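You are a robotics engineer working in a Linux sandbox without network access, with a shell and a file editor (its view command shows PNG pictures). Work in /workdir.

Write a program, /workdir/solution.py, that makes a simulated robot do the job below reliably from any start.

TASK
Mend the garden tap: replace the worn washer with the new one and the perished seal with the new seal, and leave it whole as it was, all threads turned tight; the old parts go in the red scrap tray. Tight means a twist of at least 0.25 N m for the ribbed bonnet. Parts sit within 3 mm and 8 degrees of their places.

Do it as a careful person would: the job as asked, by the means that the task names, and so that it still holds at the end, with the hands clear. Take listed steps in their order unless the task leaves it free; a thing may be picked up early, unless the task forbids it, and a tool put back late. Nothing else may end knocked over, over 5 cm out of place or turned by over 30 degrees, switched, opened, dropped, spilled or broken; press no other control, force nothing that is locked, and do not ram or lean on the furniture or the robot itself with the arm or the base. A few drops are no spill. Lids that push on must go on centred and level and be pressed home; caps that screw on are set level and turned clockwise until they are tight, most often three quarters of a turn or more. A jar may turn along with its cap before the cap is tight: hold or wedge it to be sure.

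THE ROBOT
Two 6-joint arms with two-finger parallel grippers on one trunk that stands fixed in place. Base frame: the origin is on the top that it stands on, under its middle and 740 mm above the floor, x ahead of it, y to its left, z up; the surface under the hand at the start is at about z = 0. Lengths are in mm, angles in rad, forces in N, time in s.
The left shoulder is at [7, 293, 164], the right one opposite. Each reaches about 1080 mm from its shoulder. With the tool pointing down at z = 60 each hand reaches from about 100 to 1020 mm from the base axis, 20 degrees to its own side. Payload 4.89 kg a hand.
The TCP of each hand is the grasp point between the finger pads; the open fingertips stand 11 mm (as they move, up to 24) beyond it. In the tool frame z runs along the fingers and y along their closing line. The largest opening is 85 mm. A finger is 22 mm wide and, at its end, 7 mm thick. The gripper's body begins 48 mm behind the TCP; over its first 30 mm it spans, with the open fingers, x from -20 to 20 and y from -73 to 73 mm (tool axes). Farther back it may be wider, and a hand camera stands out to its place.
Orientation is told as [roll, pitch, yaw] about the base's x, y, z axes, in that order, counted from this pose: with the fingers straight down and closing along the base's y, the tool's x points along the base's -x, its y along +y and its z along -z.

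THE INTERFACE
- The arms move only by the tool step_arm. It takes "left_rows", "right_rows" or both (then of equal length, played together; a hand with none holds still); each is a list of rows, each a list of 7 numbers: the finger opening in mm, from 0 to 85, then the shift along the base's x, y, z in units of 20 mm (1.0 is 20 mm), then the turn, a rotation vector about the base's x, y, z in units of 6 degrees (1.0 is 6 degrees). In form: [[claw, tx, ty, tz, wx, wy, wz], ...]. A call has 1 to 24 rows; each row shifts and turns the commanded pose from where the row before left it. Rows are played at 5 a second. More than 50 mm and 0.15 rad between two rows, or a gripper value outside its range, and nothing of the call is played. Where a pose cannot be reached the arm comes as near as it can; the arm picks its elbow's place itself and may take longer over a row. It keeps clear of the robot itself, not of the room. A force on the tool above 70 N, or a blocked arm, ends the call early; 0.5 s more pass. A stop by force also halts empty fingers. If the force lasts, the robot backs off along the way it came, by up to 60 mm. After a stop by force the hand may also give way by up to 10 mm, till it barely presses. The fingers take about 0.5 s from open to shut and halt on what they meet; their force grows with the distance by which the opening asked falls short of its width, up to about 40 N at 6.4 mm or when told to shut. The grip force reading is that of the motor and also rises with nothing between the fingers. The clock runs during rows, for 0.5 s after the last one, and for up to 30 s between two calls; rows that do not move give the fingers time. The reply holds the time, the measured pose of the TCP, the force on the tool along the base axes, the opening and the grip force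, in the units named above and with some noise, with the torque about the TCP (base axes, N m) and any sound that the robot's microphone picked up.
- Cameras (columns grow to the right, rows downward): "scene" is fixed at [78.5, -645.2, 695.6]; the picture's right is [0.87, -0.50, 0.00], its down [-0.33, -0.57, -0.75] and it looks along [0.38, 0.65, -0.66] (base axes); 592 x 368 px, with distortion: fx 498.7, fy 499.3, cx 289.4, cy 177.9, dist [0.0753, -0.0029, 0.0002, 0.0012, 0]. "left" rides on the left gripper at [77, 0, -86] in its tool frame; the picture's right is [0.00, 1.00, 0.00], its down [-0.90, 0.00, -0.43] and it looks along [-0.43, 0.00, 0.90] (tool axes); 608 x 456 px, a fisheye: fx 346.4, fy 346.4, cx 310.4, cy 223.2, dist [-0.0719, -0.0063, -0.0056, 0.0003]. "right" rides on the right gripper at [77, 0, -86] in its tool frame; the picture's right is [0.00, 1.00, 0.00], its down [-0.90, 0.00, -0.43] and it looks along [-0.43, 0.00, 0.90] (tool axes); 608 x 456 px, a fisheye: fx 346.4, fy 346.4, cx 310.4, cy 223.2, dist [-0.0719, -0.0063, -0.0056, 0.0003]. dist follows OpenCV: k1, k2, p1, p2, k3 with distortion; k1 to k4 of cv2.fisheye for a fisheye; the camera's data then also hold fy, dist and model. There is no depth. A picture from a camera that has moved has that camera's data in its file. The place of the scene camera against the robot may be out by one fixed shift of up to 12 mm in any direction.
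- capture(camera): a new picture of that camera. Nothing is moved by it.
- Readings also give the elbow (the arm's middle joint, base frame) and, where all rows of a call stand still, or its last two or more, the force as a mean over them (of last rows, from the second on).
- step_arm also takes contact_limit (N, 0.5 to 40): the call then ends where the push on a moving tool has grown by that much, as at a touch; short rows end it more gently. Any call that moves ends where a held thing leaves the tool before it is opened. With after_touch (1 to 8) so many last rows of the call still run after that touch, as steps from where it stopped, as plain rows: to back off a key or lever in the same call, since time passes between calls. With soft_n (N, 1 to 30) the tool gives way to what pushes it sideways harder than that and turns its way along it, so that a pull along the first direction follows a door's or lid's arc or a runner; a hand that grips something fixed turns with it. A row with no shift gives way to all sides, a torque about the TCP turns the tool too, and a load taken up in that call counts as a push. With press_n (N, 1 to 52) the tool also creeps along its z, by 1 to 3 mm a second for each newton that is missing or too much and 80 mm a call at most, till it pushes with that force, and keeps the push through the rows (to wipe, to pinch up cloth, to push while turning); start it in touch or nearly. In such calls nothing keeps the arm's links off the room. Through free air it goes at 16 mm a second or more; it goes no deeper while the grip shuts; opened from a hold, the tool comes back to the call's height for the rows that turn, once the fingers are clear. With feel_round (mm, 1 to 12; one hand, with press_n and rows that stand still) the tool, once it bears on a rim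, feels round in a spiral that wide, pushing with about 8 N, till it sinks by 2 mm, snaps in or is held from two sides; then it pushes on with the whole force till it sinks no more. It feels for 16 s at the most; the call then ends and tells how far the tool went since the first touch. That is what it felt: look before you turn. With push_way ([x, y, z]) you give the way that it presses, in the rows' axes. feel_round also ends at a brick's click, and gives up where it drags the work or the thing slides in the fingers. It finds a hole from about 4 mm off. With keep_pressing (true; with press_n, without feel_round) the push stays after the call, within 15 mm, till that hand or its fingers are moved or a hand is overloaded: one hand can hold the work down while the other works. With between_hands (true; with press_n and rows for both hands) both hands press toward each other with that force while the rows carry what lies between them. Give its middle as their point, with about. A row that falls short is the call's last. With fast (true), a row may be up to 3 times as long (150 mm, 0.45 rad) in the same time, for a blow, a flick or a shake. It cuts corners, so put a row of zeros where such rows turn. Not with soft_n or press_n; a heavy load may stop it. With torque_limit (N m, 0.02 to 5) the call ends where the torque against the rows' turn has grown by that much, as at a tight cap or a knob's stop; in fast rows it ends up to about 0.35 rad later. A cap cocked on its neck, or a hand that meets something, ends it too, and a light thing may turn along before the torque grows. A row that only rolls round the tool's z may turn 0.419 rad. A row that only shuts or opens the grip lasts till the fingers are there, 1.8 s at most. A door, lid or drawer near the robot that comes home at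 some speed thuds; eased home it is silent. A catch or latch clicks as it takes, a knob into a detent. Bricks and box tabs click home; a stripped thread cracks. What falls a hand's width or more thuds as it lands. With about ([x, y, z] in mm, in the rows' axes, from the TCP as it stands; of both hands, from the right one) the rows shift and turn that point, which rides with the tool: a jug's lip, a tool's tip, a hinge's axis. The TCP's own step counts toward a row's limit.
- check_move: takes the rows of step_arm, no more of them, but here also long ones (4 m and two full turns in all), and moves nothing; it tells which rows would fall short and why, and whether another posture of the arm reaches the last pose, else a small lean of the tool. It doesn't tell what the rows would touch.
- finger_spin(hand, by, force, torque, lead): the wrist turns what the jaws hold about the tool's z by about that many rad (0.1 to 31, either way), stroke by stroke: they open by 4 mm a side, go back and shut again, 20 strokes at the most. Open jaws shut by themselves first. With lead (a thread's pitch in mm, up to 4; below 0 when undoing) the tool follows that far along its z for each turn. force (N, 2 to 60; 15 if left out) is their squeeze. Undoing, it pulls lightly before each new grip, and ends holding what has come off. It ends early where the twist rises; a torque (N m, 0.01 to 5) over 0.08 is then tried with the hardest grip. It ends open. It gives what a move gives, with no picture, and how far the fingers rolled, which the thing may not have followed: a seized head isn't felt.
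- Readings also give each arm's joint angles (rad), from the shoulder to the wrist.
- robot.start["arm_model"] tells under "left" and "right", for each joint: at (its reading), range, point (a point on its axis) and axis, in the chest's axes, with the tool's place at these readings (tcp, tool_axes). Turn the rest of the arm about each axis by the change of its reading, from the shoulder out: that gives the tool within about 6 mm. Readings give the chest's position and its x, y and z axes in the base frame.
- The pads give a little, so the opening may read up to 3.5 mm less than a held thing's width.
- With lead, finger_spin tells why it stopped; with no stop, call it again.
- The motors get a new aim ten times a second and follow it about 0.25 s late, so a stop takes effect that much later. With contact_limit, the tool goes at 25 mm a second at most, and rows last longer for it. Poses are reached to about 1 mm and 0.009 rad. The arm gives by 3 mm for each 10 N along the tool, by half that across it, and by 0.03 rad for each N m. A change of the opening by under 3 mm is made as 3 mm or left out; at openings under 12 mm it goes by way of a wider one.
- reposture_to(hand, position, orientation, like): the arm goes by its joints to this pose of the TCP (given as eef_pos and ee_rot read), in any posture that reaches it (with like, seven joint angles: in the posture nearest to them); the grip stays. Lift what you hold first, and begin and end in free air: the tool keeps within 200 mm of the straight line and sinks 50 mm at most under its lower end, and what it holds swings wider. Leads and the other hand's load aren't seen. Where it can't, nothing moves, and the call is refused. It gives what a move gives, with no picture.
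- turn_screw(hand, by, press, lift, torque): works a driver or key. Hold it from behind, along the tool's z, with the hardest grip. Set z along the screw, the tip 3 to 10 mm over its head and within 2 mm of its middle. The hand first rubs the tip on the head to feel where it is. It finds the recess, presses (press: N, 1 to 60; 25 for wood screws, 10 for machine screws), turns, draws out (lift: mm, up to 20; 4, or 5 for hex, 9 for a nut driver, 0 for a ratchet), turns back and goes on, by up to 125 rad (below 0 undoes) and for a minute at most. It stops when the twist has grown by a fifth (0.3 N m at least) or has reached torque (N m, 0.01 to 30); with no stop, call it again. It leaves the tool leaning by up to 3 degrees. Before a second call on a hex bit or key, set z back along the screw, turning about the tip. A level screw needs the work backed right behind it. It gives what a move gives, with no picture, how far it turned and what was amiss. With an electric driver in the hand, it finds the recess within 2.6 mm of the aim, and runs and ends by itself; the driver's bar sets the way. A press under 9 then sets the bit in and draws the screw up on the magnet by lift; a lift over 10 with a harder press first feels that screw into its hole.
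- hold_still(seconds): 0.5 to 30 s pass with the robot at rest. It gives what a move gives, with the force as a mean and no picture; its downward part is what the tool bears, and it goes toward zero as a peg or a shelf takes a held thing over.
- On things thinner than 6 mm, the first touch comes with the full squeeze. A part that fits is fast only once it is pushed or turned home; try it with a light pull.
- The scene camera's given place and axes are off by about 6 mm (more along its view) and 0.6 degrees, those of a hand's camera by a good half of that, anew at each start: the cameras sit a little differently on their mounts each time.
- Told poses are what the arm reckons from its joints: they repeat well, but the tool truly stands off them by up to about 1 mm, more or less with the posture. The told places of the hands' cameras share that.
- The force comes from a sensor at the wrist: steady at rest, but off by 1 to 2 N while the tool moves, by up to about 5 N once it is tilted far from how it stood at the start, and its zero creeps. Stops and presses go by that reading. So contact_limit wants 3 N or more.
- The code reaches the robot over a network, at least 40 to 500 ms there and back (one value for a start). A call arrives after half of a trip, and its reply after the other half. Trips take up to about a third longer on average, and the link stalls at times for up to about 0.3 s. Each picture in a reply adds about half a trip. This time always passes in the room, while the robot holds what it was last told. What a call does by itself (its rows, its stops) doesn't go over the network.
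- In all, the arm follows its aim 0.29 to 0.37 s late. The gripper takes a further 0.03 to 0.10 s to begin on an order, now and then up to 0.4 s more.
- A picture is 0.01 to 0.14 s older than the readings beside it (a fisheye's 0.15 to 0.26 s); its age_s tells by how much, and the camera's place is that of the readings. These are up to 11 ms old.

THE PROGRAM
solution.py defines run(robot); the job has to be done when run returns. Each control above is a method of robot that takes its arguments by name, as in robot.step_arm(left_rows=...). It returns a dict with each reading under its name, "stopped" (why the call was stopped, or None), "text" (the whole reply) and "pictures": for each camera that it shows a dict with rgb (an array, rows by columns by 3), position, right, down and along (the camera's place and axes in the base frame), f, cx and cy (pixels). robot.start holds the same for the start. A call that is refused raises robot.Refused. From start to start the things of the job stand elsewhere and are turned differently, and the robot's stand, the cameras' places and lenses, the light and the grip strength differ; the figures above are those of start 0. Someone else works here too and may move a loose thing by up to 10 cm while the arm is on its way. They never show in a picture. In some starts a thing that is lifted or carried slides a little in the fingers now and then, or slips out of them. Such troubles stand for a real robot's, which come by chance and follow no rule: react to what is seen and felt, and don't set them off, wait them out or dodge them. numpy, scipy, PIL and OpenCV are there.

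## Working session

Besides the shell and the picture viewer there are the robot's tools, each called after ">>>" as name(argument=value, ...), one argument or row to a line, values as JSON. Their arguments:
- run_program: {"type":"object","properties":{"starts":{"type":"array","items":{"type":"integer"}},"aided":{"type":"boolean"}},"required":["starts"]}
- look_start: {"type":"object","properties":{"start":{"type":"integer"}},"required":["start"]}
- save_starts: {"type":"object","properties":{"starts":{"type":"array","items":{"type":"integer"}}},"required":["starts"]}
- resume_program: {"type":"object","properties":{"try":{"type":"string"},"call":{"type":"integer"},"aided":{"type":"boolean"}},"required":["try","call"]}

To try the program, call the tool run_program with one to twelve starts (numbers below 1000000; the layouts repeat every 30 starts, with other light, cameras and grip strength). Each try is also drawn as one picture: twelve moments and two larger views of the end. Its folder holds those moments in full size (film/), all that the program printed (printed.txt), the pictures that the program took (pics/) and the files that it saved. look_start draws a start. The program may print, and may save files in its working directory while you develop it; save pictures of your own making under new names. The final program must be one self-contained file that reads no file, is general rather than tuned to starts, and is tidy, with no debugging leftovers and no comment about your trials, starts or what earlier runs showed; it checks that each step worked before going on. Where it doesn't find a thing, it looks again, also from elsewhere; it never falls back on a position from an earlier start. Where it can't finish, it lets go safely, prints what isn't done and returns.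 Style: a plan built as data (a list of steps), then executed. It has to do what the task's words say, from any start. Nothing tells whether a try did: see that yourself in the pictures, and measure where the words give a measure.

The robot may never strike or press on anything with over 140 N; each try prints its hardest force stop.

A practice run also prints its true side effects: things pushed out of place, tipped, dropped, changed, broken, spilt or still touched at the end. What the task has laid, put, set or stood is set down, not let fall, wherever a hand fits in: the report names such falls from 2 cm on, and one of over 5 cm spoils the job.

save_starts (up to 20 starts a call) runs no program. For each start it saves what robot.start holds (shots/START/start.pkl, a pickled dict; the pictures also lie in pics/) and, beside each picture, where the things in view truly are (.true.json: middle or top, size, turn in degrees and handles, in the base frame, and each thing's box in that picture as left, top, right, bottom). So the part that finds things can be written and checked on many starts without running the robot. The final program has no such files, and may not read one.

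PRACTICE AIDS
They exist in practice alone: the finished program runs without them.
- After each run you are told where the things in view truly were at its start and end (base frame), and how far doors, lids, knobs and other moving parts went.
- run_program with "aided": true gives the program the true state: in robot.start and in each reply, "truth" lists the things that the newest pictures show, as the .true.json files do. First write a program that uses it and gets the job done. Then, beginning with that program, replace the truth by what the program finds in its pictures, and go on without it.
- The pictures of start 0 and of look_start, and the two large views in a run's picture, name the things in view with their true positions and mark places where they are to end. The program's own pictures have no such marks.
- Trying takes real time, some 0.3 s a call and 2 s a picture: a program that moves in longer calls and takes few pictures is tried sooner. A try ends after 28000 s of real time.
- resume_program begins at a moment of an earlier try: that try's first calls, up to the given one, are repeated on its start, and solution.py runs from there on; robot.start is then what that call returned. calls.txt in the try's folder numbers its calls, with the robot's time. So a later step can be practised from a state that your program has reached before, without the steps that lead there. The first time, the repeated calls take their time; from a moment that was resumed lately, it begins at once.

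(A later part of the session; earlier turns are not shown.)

```bash
cd /workdir && sed -n 278,412p src/d_bench.py
```

```text
                raise Trouble(f"the {part.name} slipped out of the fingers")

    def in_hand(self):
        """Where the held part's foot is, and its axis."""
        foot, axis = self.hand.turn.apply([self.held_foot, self.held_axis])
        return self.hand.point + foot, axis

    # -- looking

    def look(self):
        return View(self.hand.picture(), self.mount, self.hand.fingers(), *self.backdrops())

    def views_from(self, vantages):
        """Goes to one high place after another and yields what is seen there."""
        for point, yaw in vantages:
            self.rise()
            self.hand.opening = self.hand.opening if self.held else 85.0
            goal = pose(at(point, OVERHEAD), yaw)
            if self.hand.reaches(*self.route(goal)):
                self.go(goal)
                yield self.look()

    def views_round(self, spot, part):
        """Close views of a spot from up to three sides; if only one side is free, from three places there."""
        self.rise()
        self.hand.opening = self.hand.opening if self.held else 70.0
        lean, views = self.lean_at(spot), []
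        height = self.cruise() if self.held or apart(spot, self.tap) < 150 else 135.0
        point = at(spot, 0.0) + height * lean / lean[2]
        goals = np.array([pose(point, yaw, lean) for yaw in self.yaws(spot, every=np.pi / 3)])
        crowding = self.crowding(goals, part)
        goals = goals[crowding < crowding.min() + 150]
        if len(goals) == 1:
            goals = np.array([shifted(goals[0], 60 * abs(side) * unit(goals[0, 3] + 2 * side)) for side in (-1, 0, 1)])
        for goal in goals[::len(goals) // 5 + 1][:3][::1 if self.hand.aim[3] < np.median(goals[:, 3]) else -1]:
            if self.hand.reaches(*self.route(goal)):
                self.go(goal)
                views.append(self.look())
        return views

    def on_bench(self, view, spot, margin=0.0):
        """Whether something that shows at a spot is on the bench, and not on the leaflet or the robot."""
        if spot[0] < self.tap[0]:
            return sample(self.room, spot)[0] > margin or np.mean(view.shows("bare", spot + 45 * ROUND)) > 0.6
        sight = np.linspace(spot, view.origin, 30)
        return sample(self.room, sight[(sight[:, 2] < LEAFLET_TOP) & (sight[:, 0] >= self.tap[0])]).min() > margin

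    def strays(self, view, part, perch=0.0):
        """The spots where a view shows something unaccounted for, of the part's colour and about its size."""
        size, spots = np.hypot(2 * part.shape.radius, 0.7 * part.shape.height), []
        for outline in view.blobs(part.shape.colour, self.clutter(part)):
            rim = view.on_level(outline, perch + 12)
            middle, radius = cv2.minEnclosingCircle(np.float32(rim[:, :2]))
            touching = isinstance(part.shape, Lathe) and 1.7 * size < 2 * radius < 3.2 * size
            middle = view.on_level(thickest(outline), perch + 12) if touching else middle
            fits = touching or 0.5 * size < 2 * radius < 1.7 * size
            spot, front = at(middle, 0.0), at(rim[np.argmax(sample(self.room, rim))], 0.0)   # it may lean on something
            if fits and apart(spot, view.origin) < 450 and (self.on_bench(view, spot) or self.on_bench(view, front, 8)):
                spots.append(spot)
        return spots

    def recognise(self, views, part, spot, perch=0.0):
        """The fit of a part that rests near a spot, on the bench or caught at about the height perch, or None."""
        shape, hidden = part.shape, self.clutter(part)
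        strays = filter(None, (self.strays(view, part, perch) for view in views))
        near = [min(spots, key=lambda stray: apart(stray, spot)) for spots in strays]
        near = [stray for stray in near if apart(stray, spot) < 45]
        if not views or not near and isinstance(shape, Lathe):
            return None
        spot = np.median(near or [spot], axis=0)
        floor = perch or self.floor_at(spot)
        guesses = shape.guesses(views, spot, floor)
        fits = [Fit(views, shape, foot, axis, LEVEL, (UP,), hidden, blurs=(4.0,)) for foot, axis in guesses]
        fit = max(fits, key=lambda fit: fit.overlap)
        resting, fit = fit, Fit(views, shape, fit.foot, fit.axis, ANY_WAY, ANY_WAY, hidden, blurs=(5.0, 3.0, 1.5))
        if isinstance(shape, Lathe) and not perch:
            resting = Fit(views, shape, resting.foot, resting.axis, LEVEL, (UP,), hidden, blurs=(2.0, 1.2))
            fit = resting if resting.overlap > max(fit.overlap - 0.2 / len(views), 0.7) else fit
        elif floor < BOBBIN_TOP:   # seen from one side only, a flat ring may seem aslant
            resting = Fit(views, shape, at(fit.foot, floor + shape.cord), hidden=hidden, blurs=(5.0, 2.5, 1.5))
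            fit = resting if resting.overlap > fit.overlap - (0.15 if floor == BOARD_TOP else 0.05) else fit
        plain = fit.merit > 0.72 and fit.overlap > (0.55 if fit.seen > 0.35 else 0.7)
        partial = fit.alone > 0.92 and fit.seen > 0.5 and fit.overlap > 0.3
        if perch:
            return fit if plain and 60 < fit.middle[2] < 170 and 8 < apart(fit.middle, self.tap) < 45 else None
        return fit if (plain or partial) and -4 < fit.middle[2] < 45 else None

    def study(self, part, spot):
        """Looks at a spot from several sides; if the part is there, notes how it lies and gives the views."""
        views, shape = self.views_round(spot, part), part.shape
        perches = (0.0, NECK_RIM, NECK_RIM + 23) if apart(spot, self.tap) < 48 else (0.0,)
        fits = filter(None, (self.recognise(views, part, spot, perch) for perch in perches))
        fit = max(fits, key=lambda fit: fit.overlap, default=None)
        if fit is None:
            return []
        part.foot, part.axis = fit.foot, fit.axis
        if shape is WHEEL and abs(fit.axis[2]) > 0.9:
            top = fit.middle + shape.height / 2 * UP
            part.axis = -UP if np.mean([view.shows_bore(top) for view in views]) > 0.4 else UP
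            part.foot = fit.middle - shape.height / 2 * part.axis
        extent = shape.pieces(part.foot, part.axis, at(part.foot, OVERHEAD))
        part.place = "tray" if within(extent, self.tray, self.tray_way, (67, 47)) else "bench"
        return views

    def search(self, part, *earlier):
        """Finds a part that may have been dropped or moved: where it was last or earlier, then from further off."""
        part.place, tried = "lost", [part.foot, *(spot for spot in earlier if apart(spot, part.foot) > 25)]
        views = next(filter(None, (self.study(part, spot) for spot in tried)), [])
        near = part.foot + max(0.0, 290 - apart(part.foot, self.base)) * unit(bearing(part.foot - self.base))
        for view in () if views else self.views_from([(near, 0.0)] + VANTAGES + MORE_VANTAGES):
            for spot in sorted(self.strays(view, part), key=lambda spot: apart(spot, tried[0]))[:3]:
                if all(apart(spot, other) > 25 for other in tried):
                    tried.append(spot)
                    views = self.study(part, spot)
                    if views:
                        return views
        if not views:
            self.lose(part, self.tap)
            raise Trouble(f"the {part.name} is not to be seen")
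        return views

    def sight(self, part):
        """Whether the part shows upright about where it should; notes exactly where."""
        fit = Fit([self.look()], part.shape, part.foot, blurs=(5.0, 2.5, 1.2))
        if fit.score > 0.8 and fit.alone > 0.7 and fit.seen > 0.5 and apart(fit.foot, part.foot) < 12:
            part.foot = fit.foot
        else:
            part.place = "lost"
        return part.place != "lost"


# ----------------------------------------------------------------------------------- handling

class Handling(Bench):
    """Picking parts up, however they lie, and setting them down."""
```

View /workdir/runs/100_start582/film.png

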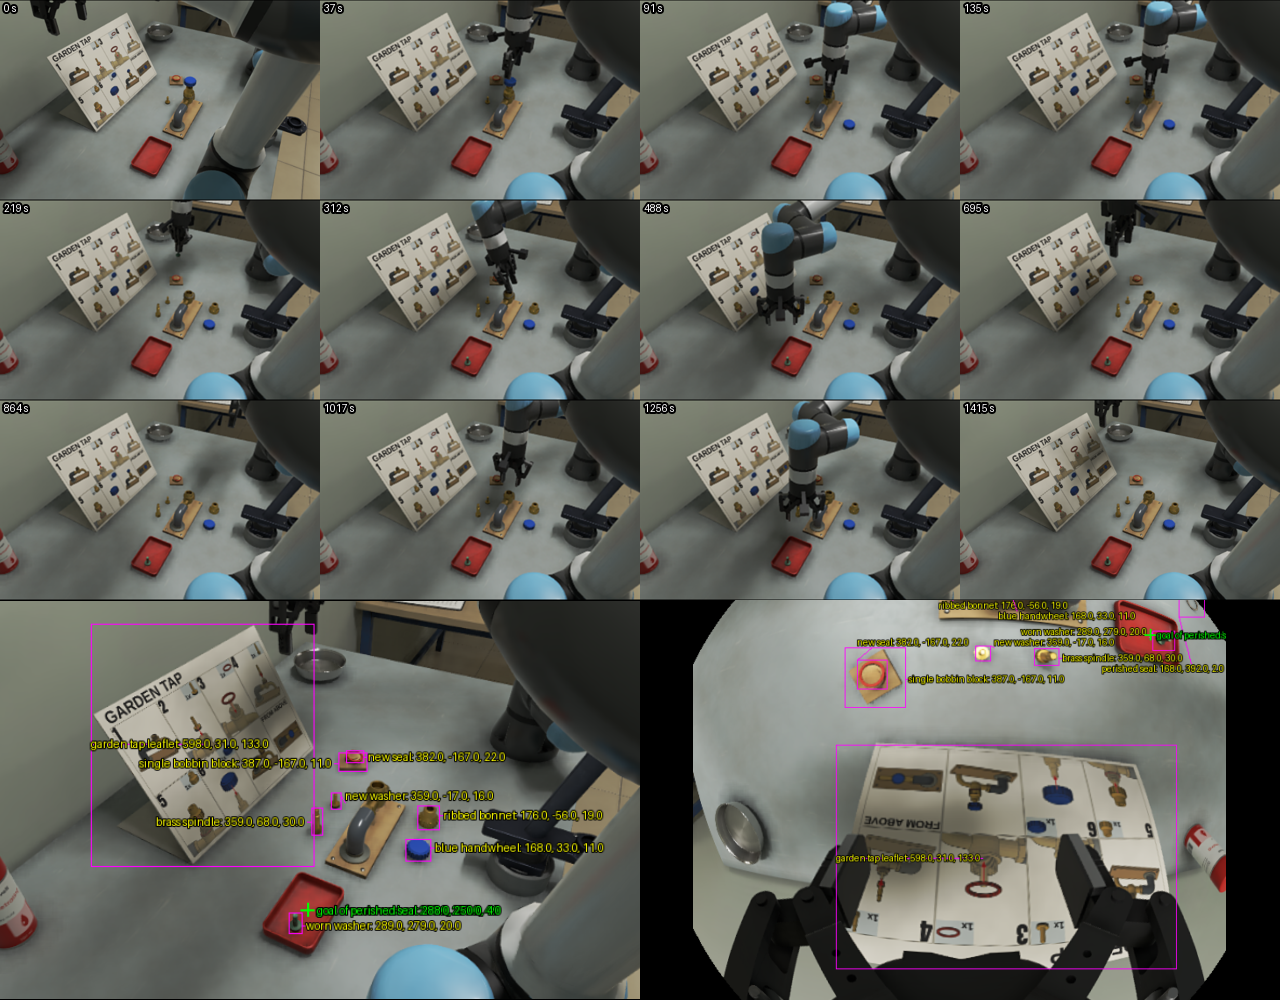

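```bash
cd /workdir && md5sum solution.py final_v6.py && for s in 584 588; do echo == $s; awk '/^> screw_on_bonnet/{f=1} /^> press_on_handwheel/{f=0} f' runs/100_start$s/log.txt | grep "^  #" | tail -11 | cut -c1-130; done
```

```text
e62e1e0df62e1ba00d4623df889c7663  solution.py
e62e1e0df62e1ba00d4623df889c7663  final_v6.py
== 584
  #348 step14 t578 [267.5, -0.0, 114.5] [0.005, 0.005, -2.896] F [0.2, 0.5, -0.1] Tz 0.01 w 50.4  
  #349 step1 t580 [267.5, 0.3, 114.8] [0.002, 0.005, -2.897] F [-0.6, 1.7, 1.0] Tz 0.05 w 38.1  
  #350 step24 t582 [267.6, 0.5, 114.6] [0.004, 0.007, 2.704] F [0.6, 0.5, 0.1] Tz -0.03 w 38.1 {'torque_limit': 0.12} ['stopped in
  #351 step1 t583 [267.6, 0.5, 114.6] [0.004, 0.007, 2.705] F [-0.1, 0.6, -0.2] Tz 0.01 w 50.1  
  #352 step1 t584 [267.2, -0.4, 116.6] [0.003, -0.003, 2.705] F [0.5, 0.5, -0.6] Tz 0.0 w 50.1  
  #353 step1 t584 [267.2, -0.4, 116.6] [0.003, -0.001, 2.714] F [0.3, 0.7, -0.4] Tz 0.0 w 50.1  
  #354 step2 t586 [267.7, 0.4, 116.9] [-0.002, -0.002, 2.718] F [1.1, 2.4, 2.3] Tz 0.13 w 38.1  
  #355 step1 t587 [267.3, 0.5, 116.8] [-0.005, -0.002, 2.688] F [1.2, 5.0, -0.2] Tz 0.68 w 38.1  
  #356 step1 t588 [267.6, 0.4, 116.8] [-0.005, -0.004, 2.637] F [0.5, 6.0, -0.3] Tz 0.61 w 38.4  
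  #357 step2 t590 [267.6, 0.4, 116.7] [-0.004, -0.004, 2.637] F [-0.3, 0.1, -0.2] Tz 0.0 w 56.4  
  #358 step5 t592 [267.5, -0.7, 161.0] [-0.004, -0.004, 2.62] F [-0.2, 0.2, -0.6] Tz 0.01 w 56.4  
== 588
  #319 step14 t631 [267.5, -0.1, 116.4] [0.002, 0.0, -2.896] F [0.5, -1.1, 0.3] Tz 0.03 w 50.4  
  #320 step1 t633 [267.5, -0.3, 116.5] [0.002, 0.0, -2.896] F [1.0, -0.5, 0.4] Tz 0.0 w 38.4  
  #321 step24 t635 [267.5, -0.0, 116.3] [0.002, 0.0, 2.599] F [0.4, -1.4, 1.1] Tz -0.05 w 38.0 {'torque_limit': 0.12} ['stopped in
  #322 step1 t637 [267.5, -0.1, 116.3] [0.002, 0.0, 2.611] F [0.7, -0.6, 0.8] Tz 0.01 w 50.4  
  #323 step1 t638 [267.6, -0.1, 117.3] [0.002, 0.0, 2.611] F [0.7, -0.3, 0.5] Tz 0.02 w 50.4  
  #324 step1 t639 [267.6, -0.1, 117.3] [0.002, 0.0, 2.62] F [0.8, -0.7, 0.7] Tz 0.01 w 50.4  
  #325 step2 t642 [267.6, -0.1, 117.4] [0.002, 0.002, 2.623] F [0.3, -1.5, 3.2] Tz 0.1 w 38.0  
  #326 step1 t643 [267.4, 0.0, 117.4] [0.002, 0.002, 2.593] F [0.2, -0.4, 0.4] Tz 0.71 w 38.0  
  #327 step1 t644 [267.4, 0.1, 117.3] [0.002, 0.0, 2.545] F [0.8, -0.8, 0.3] Tz 0.61 w 38.4  
  #328 step2 t646 [267.4, 0.1, 117.3] [0.002, 0.0, 2.524] F [0.6, -0.8, 0.7] Tz 0.02 w 56.4  
  #329 step5 t648 [267.9, 0.3, 161.9] [0.0, 0.0, 2.524] F [0.3, -0.8, 0.0] Tz -0.01 w 56.4  
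```

>>> run_program(
  starts=[591,593,594,596,597,599],
)

```text
start 591: the program ran to its end; ended at 609 s after 360 calls; force stops 0; side effects: none; picture: runs/101_start591/film.png
truly, at the start (base frame, mm): new washer middle [247.0, -236.0, 16.0], turned -34.0 degrees; new seal middle [262.0, -102.0, 21.0], turned -108.0 degrees; ribbed bonnet middle [218.0, 50.0, 110.0], turned -90.0 degrees; blue handwheel middle [218.0, 50.0, 152.0], turned -90.0 degrees; perished seal middle [218.0, 50.0, 90.0], turned -90.0 degrees; tap scrap top [238.0, 300.0, 4.0], turned -90.0 degrees; garden tap leaflet middle [487.0, 31.0, 133.0], turned -97.0 degrees; lid middle [628.0, 530.0, 153.0], turned -90.0 degrees; single bobbin block middle [262.0, -102.0, 11.0], turned -108.0 degrees; penetrating oil can middle [628.0, 530.0, 81.0], turned -90.0 degrees
truly, at the end (base frame, mm): new washer middle [218.0, 50.0, 104.0], turned -81.0 degrees; new seal middle [217.0, 50.0, 90.0], turned 117.0 degrees; ribbed bonnet middle [218.0, 50.0, 110.0], turned -86.0 degrees; blue handwheel middle [219.0, 50.0, 152.0], turned -90.0 degrees; worn washer middle [239.0, 328.0, 20.0], turned 0.0 degrees; perished seal middle [237.0, 274.0, 6.0], turned 121.0 degrees; tap scrap top [238.0, 299.0, 4.0], turned -90.0 degrees; single bobbin block middle [266.0, -98.0, 11.0], turned -108.0 degrees; garden tap leaflet middle [487.0, 31.0, 133.0], turned -97.0 degrees; red scrap tray middle [238.0, 299.0, 11.0], turned -90.0 degrees
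The tap is mended.

start 593: the program ran to its end; ended at 740 s after 413 calls; force stops 0; side effects: none; picture: runs/101_start593/film.png
truly, at the start (base frame, mm): new washer middle [136.0, -169.0, 16.0], turned 34.0 degrees; new seal middle [307.0, -70.0, 21.0], turned -68.0 degrees; ribbed bonnet middle [268.0, 50.0, 110.0], turned -90.0 degrees; blue handwheel middle [268.0, 50.0, 152.0], turned -90.0 degrees; perished seal middle [268.0, 50.0, 90.0], turned -90.0 degrees; tap scrap top [288.0, 300.0, 4.0], turned -90.0 degrees; garden tap leaflet middle [552.0, 52.0, 133.0], turned -108.0 degrees; lid middle [678.0, 530.0, 153.0], turned -90.0 degrees
truly, at the end (base frame, mm): new washer middle [268.0, 50.0, 104.0], turned 124.0 degrees; new seal middle [268.0, 51.0, 90.0], turned -120.0 degrees; ribbed bonnet middle [268.0, 50.0, 110.0], turned -104.0 degrees; blue handwheel middle [268.0, 49.0, 152.0], turned -90.0 degrees; worn washer middle [288.0, 331.0, 20.0], turned 0.0 degrees; perished seal middle [288.0, 274.0, 6.0], turned 106.0 degrees; tap scrap top [288.0, 300.0, 4.0], turned -90.0 degrees; single bobbin block middle [311.0, -73.0, 11.0], turned -68.0 degrees; garden tap leaflet middle [552.0, 52.0, 133.0], turned -108.0 degrees; red scrap tray middle [288.0, 300.0, 11.0], turned -90.0 degrees
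lift out the spindle: the spindle slipped out of the fingers
The tap is mended.

start 594: the program ran to its end; ended at 890 s after 478 calls; force stops 0; side effects: none; picture: runs/101_start594/film.png
truly, at the start (base frame, mm): new washer middle [216.0, -247.0, 16.0], turned -41.0 degrees; new seal middle [285.0, -242.0, 21.0], turned -94.0 degrees; ribbed bonnet middle [218.0, -100.0, 110.0], turned -90.0 degrees; blue handwheel middle [218.0, -100.0, 152.0], turned -90.0 degrees; perished seal middle [218.0, -100.0, 90.0], turned -90.0 degrees; tap scrap top [238.0, 150.0, 4.0], turned -90.0 degrees; garden tap leaflet middle [493.0, 18.0, 133.0], turned -98.0 degrees; steel parts dish middle [598.0, -620.0, 21.0], turned -90.0 degrees; lid middle [628.0, 380.0, 153.0], turned -90.0 degrees
truly, at the end (base frame, mm): new washer middle [218.0, -100.0, 104.0], turned -101.0 degrees; new seal middle [218.0, -100.0, 90.0], turned 15.0 degrees; ribbed bonnet middle [218.0, -100.0, 110.0], turned -95.0 degrees; blue handwheel middle [218.0, -100.0, 152.0], turned -90.0 degrees; worn washer middle [239.0, 178.0, 20.0], turned 0.0 degrees; perished seal middle [239.0, 124.0, 6.0], turned 120.0 degrees; tap scrap top [239.0, 149.0, 4.0], turned -90.0 degrees; single bobbin block middle [281.0, -241.0, 11.0], turned -93.0 degrees; garden tap leaflet middle [493.0, 18.0, 133.0], turned -98.0 degrees; red scrap tray middle [239.0, 149.0, 11.0], turned -90.0 degrees
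put the spindle back: the spindle slipped out of the fingers
put the spindle back: the spindle slipped out of the fingers
The tap is mended.

start 596: the program ran to its end; ended at 720 s after 429 calls; force stops 0; side effects: none; picture: runs/101_start596/film.png
truly, at the start (base frame, mm): new washer middle [318.0, 2.0, 16.0], turned -125.0 degrees; new seal middle [357.0, -163.0, 21.0], turned -65.0 degrees; brass spindle middle [218.0, -100.0, 125.0], turned -90.0 degrees; ribbed bonnet middle [218.0, -100.0, 110.0], turned -90.0 degrees; blue handwheel middle [218.0, -100.0, 152.0], turned -90.0 degrees; perished seal middle [218.0, -100.0, 90.0], turned -90.0 degrees; tap scrap top [238.0, 150.0, 4.0], turned -90.0 degrees; garden tap leaflet middle [548.0, -19.0, 133.0], turned -97.0 degrees; steel parts dish middle [598.0, -620.0, 21.0], turned -90.0 degrees; single bobbin block middle [357.0, -163.0, 11.0], turned -65.0 degrees
truly, at the end (base frame, mm): new washer middle [218.0, -100.0, 104.0], turned -33.0 degrees; new seal middle [218.0, -100.0, 90.0], turned 41.0 degrees; ribbed bonnet middle [218.0, -100.0, 110.0], turned -91.0 degrees; blue handwheel middle [218.0, -99.0, 152.0], turned -90.0 degrees; worn washer middle [238.0, 178.0, 20.0], turned 0.0 degrees; perished seal middle [240.0, 126.0, 6.0], turned 119.0 degrees; tap scrap top [238.0, 150.0, 4.0], turned -90.0 degrees; single bobbin block middle [352.0, -162.0, 11.0], turned -66.0 degrees; red scrap tray middle [238.0, 150.0, 11.0], turned -90.0 degrees; garden tap leaflet middle [548.0, -19.0, 133.0], turned -97.0 degrees
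put the perished seal in the scrap tray: the old seal slipped out of the fingers
The tap is mended.

start 597: the program ran to its end; ended at 543 s after 311 calls; force stops 0; side effects: none; picture: runs/101_start597/film.png
truly, at the start (base frame, mm): new washer middle [356.0, -76.0, 16.0], turned -112.0 degrees; new seal middle [309.0, -214.0, 21.0], turned -123.0 degrees; ribbed bonnet middle [268.0, -50.0, 110.0], turned -90.0 degrees; blue handwheel middle [268.0, -50.0, 152.0], turned -90.0 degrees; perished seal middle [268.0, -50.0, 90.0], turned -90.0 degrees; tap scrap top [288.0, 200.0, 4.0], turned -90.0 degrees; garden tap leaflet middle [574.0, 0.0, 133.0], turned -85.0 degrees; single bobbin block middle [309.0, -214.0, 11.0], turned -123.0 degrees
truly, at the end (base frame, mm): new washer middle [269.0, -50.0, 104.0], turned -35.0 degrees; new seal middle [268.0, -49.0, 90.0], turned 153.0 degrees; ribbed bonnet middle [268.0, -50.0, 110.0], turned -87.0 degrees; blue handwheel middle [269.0, -50.0, 152.0], turned -90.0 degrees; worn washer middle [289.0, 230.0, 20.0], turned -1.0 degrees; perished seal middle [288.0, 174.0, 6.0], turned 106.0 degrees; tap scrap top [288.0, 200.0, 4.0], turned -90.0 degrees; single bobbin block middle [313.0, -216.0, 11.0], turned -123.0 degrees; garden tap leaflet middle [574.0, 0.0, 133.0], turned -85.0 degrees; red scrap tray middle [288.0, 200.0, 11.0], turned -90.0 degrees
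The tap is mended.

start 599: the program ran to its end; ended at 568 s after 330 calls; force stops 0; side effects: none; picture: runs/101_start599/film.png
truly, at the start (base frame, mm): new washer middle [397.0, -203.0, 16.0], turned 33.0 degrees; new seal middle [238.0, -329.0, 21.0], turned -128.0 degrees; brass spindle middle [218.0, -150.0, 125.0], turned -90.0 degrees; ribbed bonnet middle [218.0, -150.0, 110.0], turned -90.0 degrees; blue handwheel middle [218.0, -150.0, 152.0], turned -90.0 degrees; perished seal middle [218.0, -150.0, 90.0], turned -90.0 degrees; tap scrap top [311.0, -141.0, 4.0], turned 85.0 degrees; garden tap leaflet middle [578.0, -84.0, 133.0], turned -82.0 degrees; single bobbin block middle [238.0, -329.0, 11.0], turned -128.0 degrees; red scrap tray middle [311.0, -141.0, 11.0], turned 85.0 degrees; steel parts dish middle [598.0, -670.0, 21.0], turned -90.0 degrees
truly, at the end (base frame, mm): new washer middle [219.0, -150.0, 104.0], turned 120.0 degrees; new seal middle [218.0, -150.0, 90.0], turned 108.0 degrees; ribbed bonnet middle [218.0, -150.0, 110.0], turned -95.0 degrees; blue handwheel middle [219.0, -149.0, 152.0], turned -90.0 degrees; worn washer middle [314.0, -110.0, 20.0], turned -31.0 degrees; perished seal middle [310.0, -165.0, 6.0], turned 46.0 degrees; tap scrap top [311.0, -141.0, 4.0], turned 84.0 degrees; red scrap tray middle [311.0, -141.0, 11.0], turned 84.0 degrees; single bobbin block middle [238.0, -328.0, 11.0], turned -128.0 degrees; garden tap leaflet middle [578.0, -84.0, 133.0], turned -82.0 degrees
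The tap is mended.
```

```bash
cd /workdir && md5sum solution.py final_v6.py runs/101_start599/solution.py runs/098_start540/solution.py && for d in runs/098_* runs/099_* runs/101_*; do grep -v "^The tap is mended" $d/printed.txt | grep . | sed "s|^|$d: |"; done; grep -l "The tap is mended" runs/098_*/printed.txt runs/099_*/printed.txt runs/101_*/printed.txt | wc -l
```

```text
e62e1e0df62e1ba00d4623df889c7663  solution.py
e62e1e0df62e1ba00d4623df889c7663  final_v6.py
e62e1e0df62e1ba00d4623df889c7663  runs/101_start599/solution.py
e62e1e0df62e1ba00d4623df889c7663  runs/098_start540/solution.py
runs/098_start565: put the perished seal in the scrap tray: the old seal slipped out of the fingers
runs/098_start568: screw the bonnet on tight: the bonnet is not down and tight
runs/099_start577: lift out the spindle: the spindle slipped out of the fingers
runs/099_start583: lift out the spindle: the spindle slipped out of the fingers
runs/099_start584: find the tap, the tray and the new parts: the tray, the new washer or the new seal is not to be seen
runs/101_start593: lift out the spindle: the spindle slipped out of the fingers
runs/101_start594: put the spindle back: the spindle slipped out of the fingers
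runs/101_start594: put the spindle back: the spindle slipped out of the fingers
runs/101_start596: put the perished seal in the scrap tray: the old seal slipped out of the fingers
30
```

View /workdir/runs/101_start594/film.png

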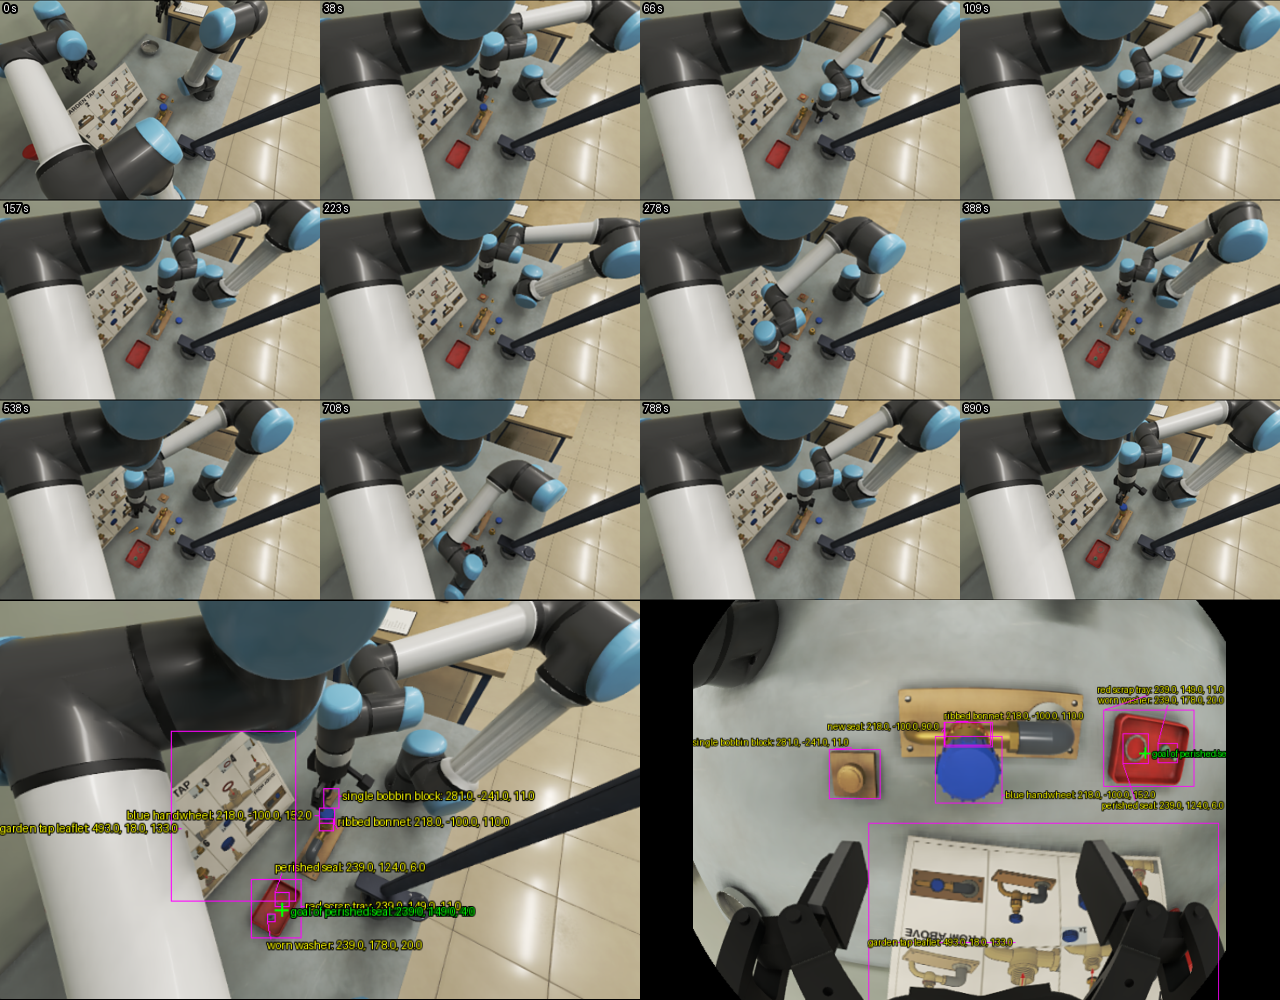

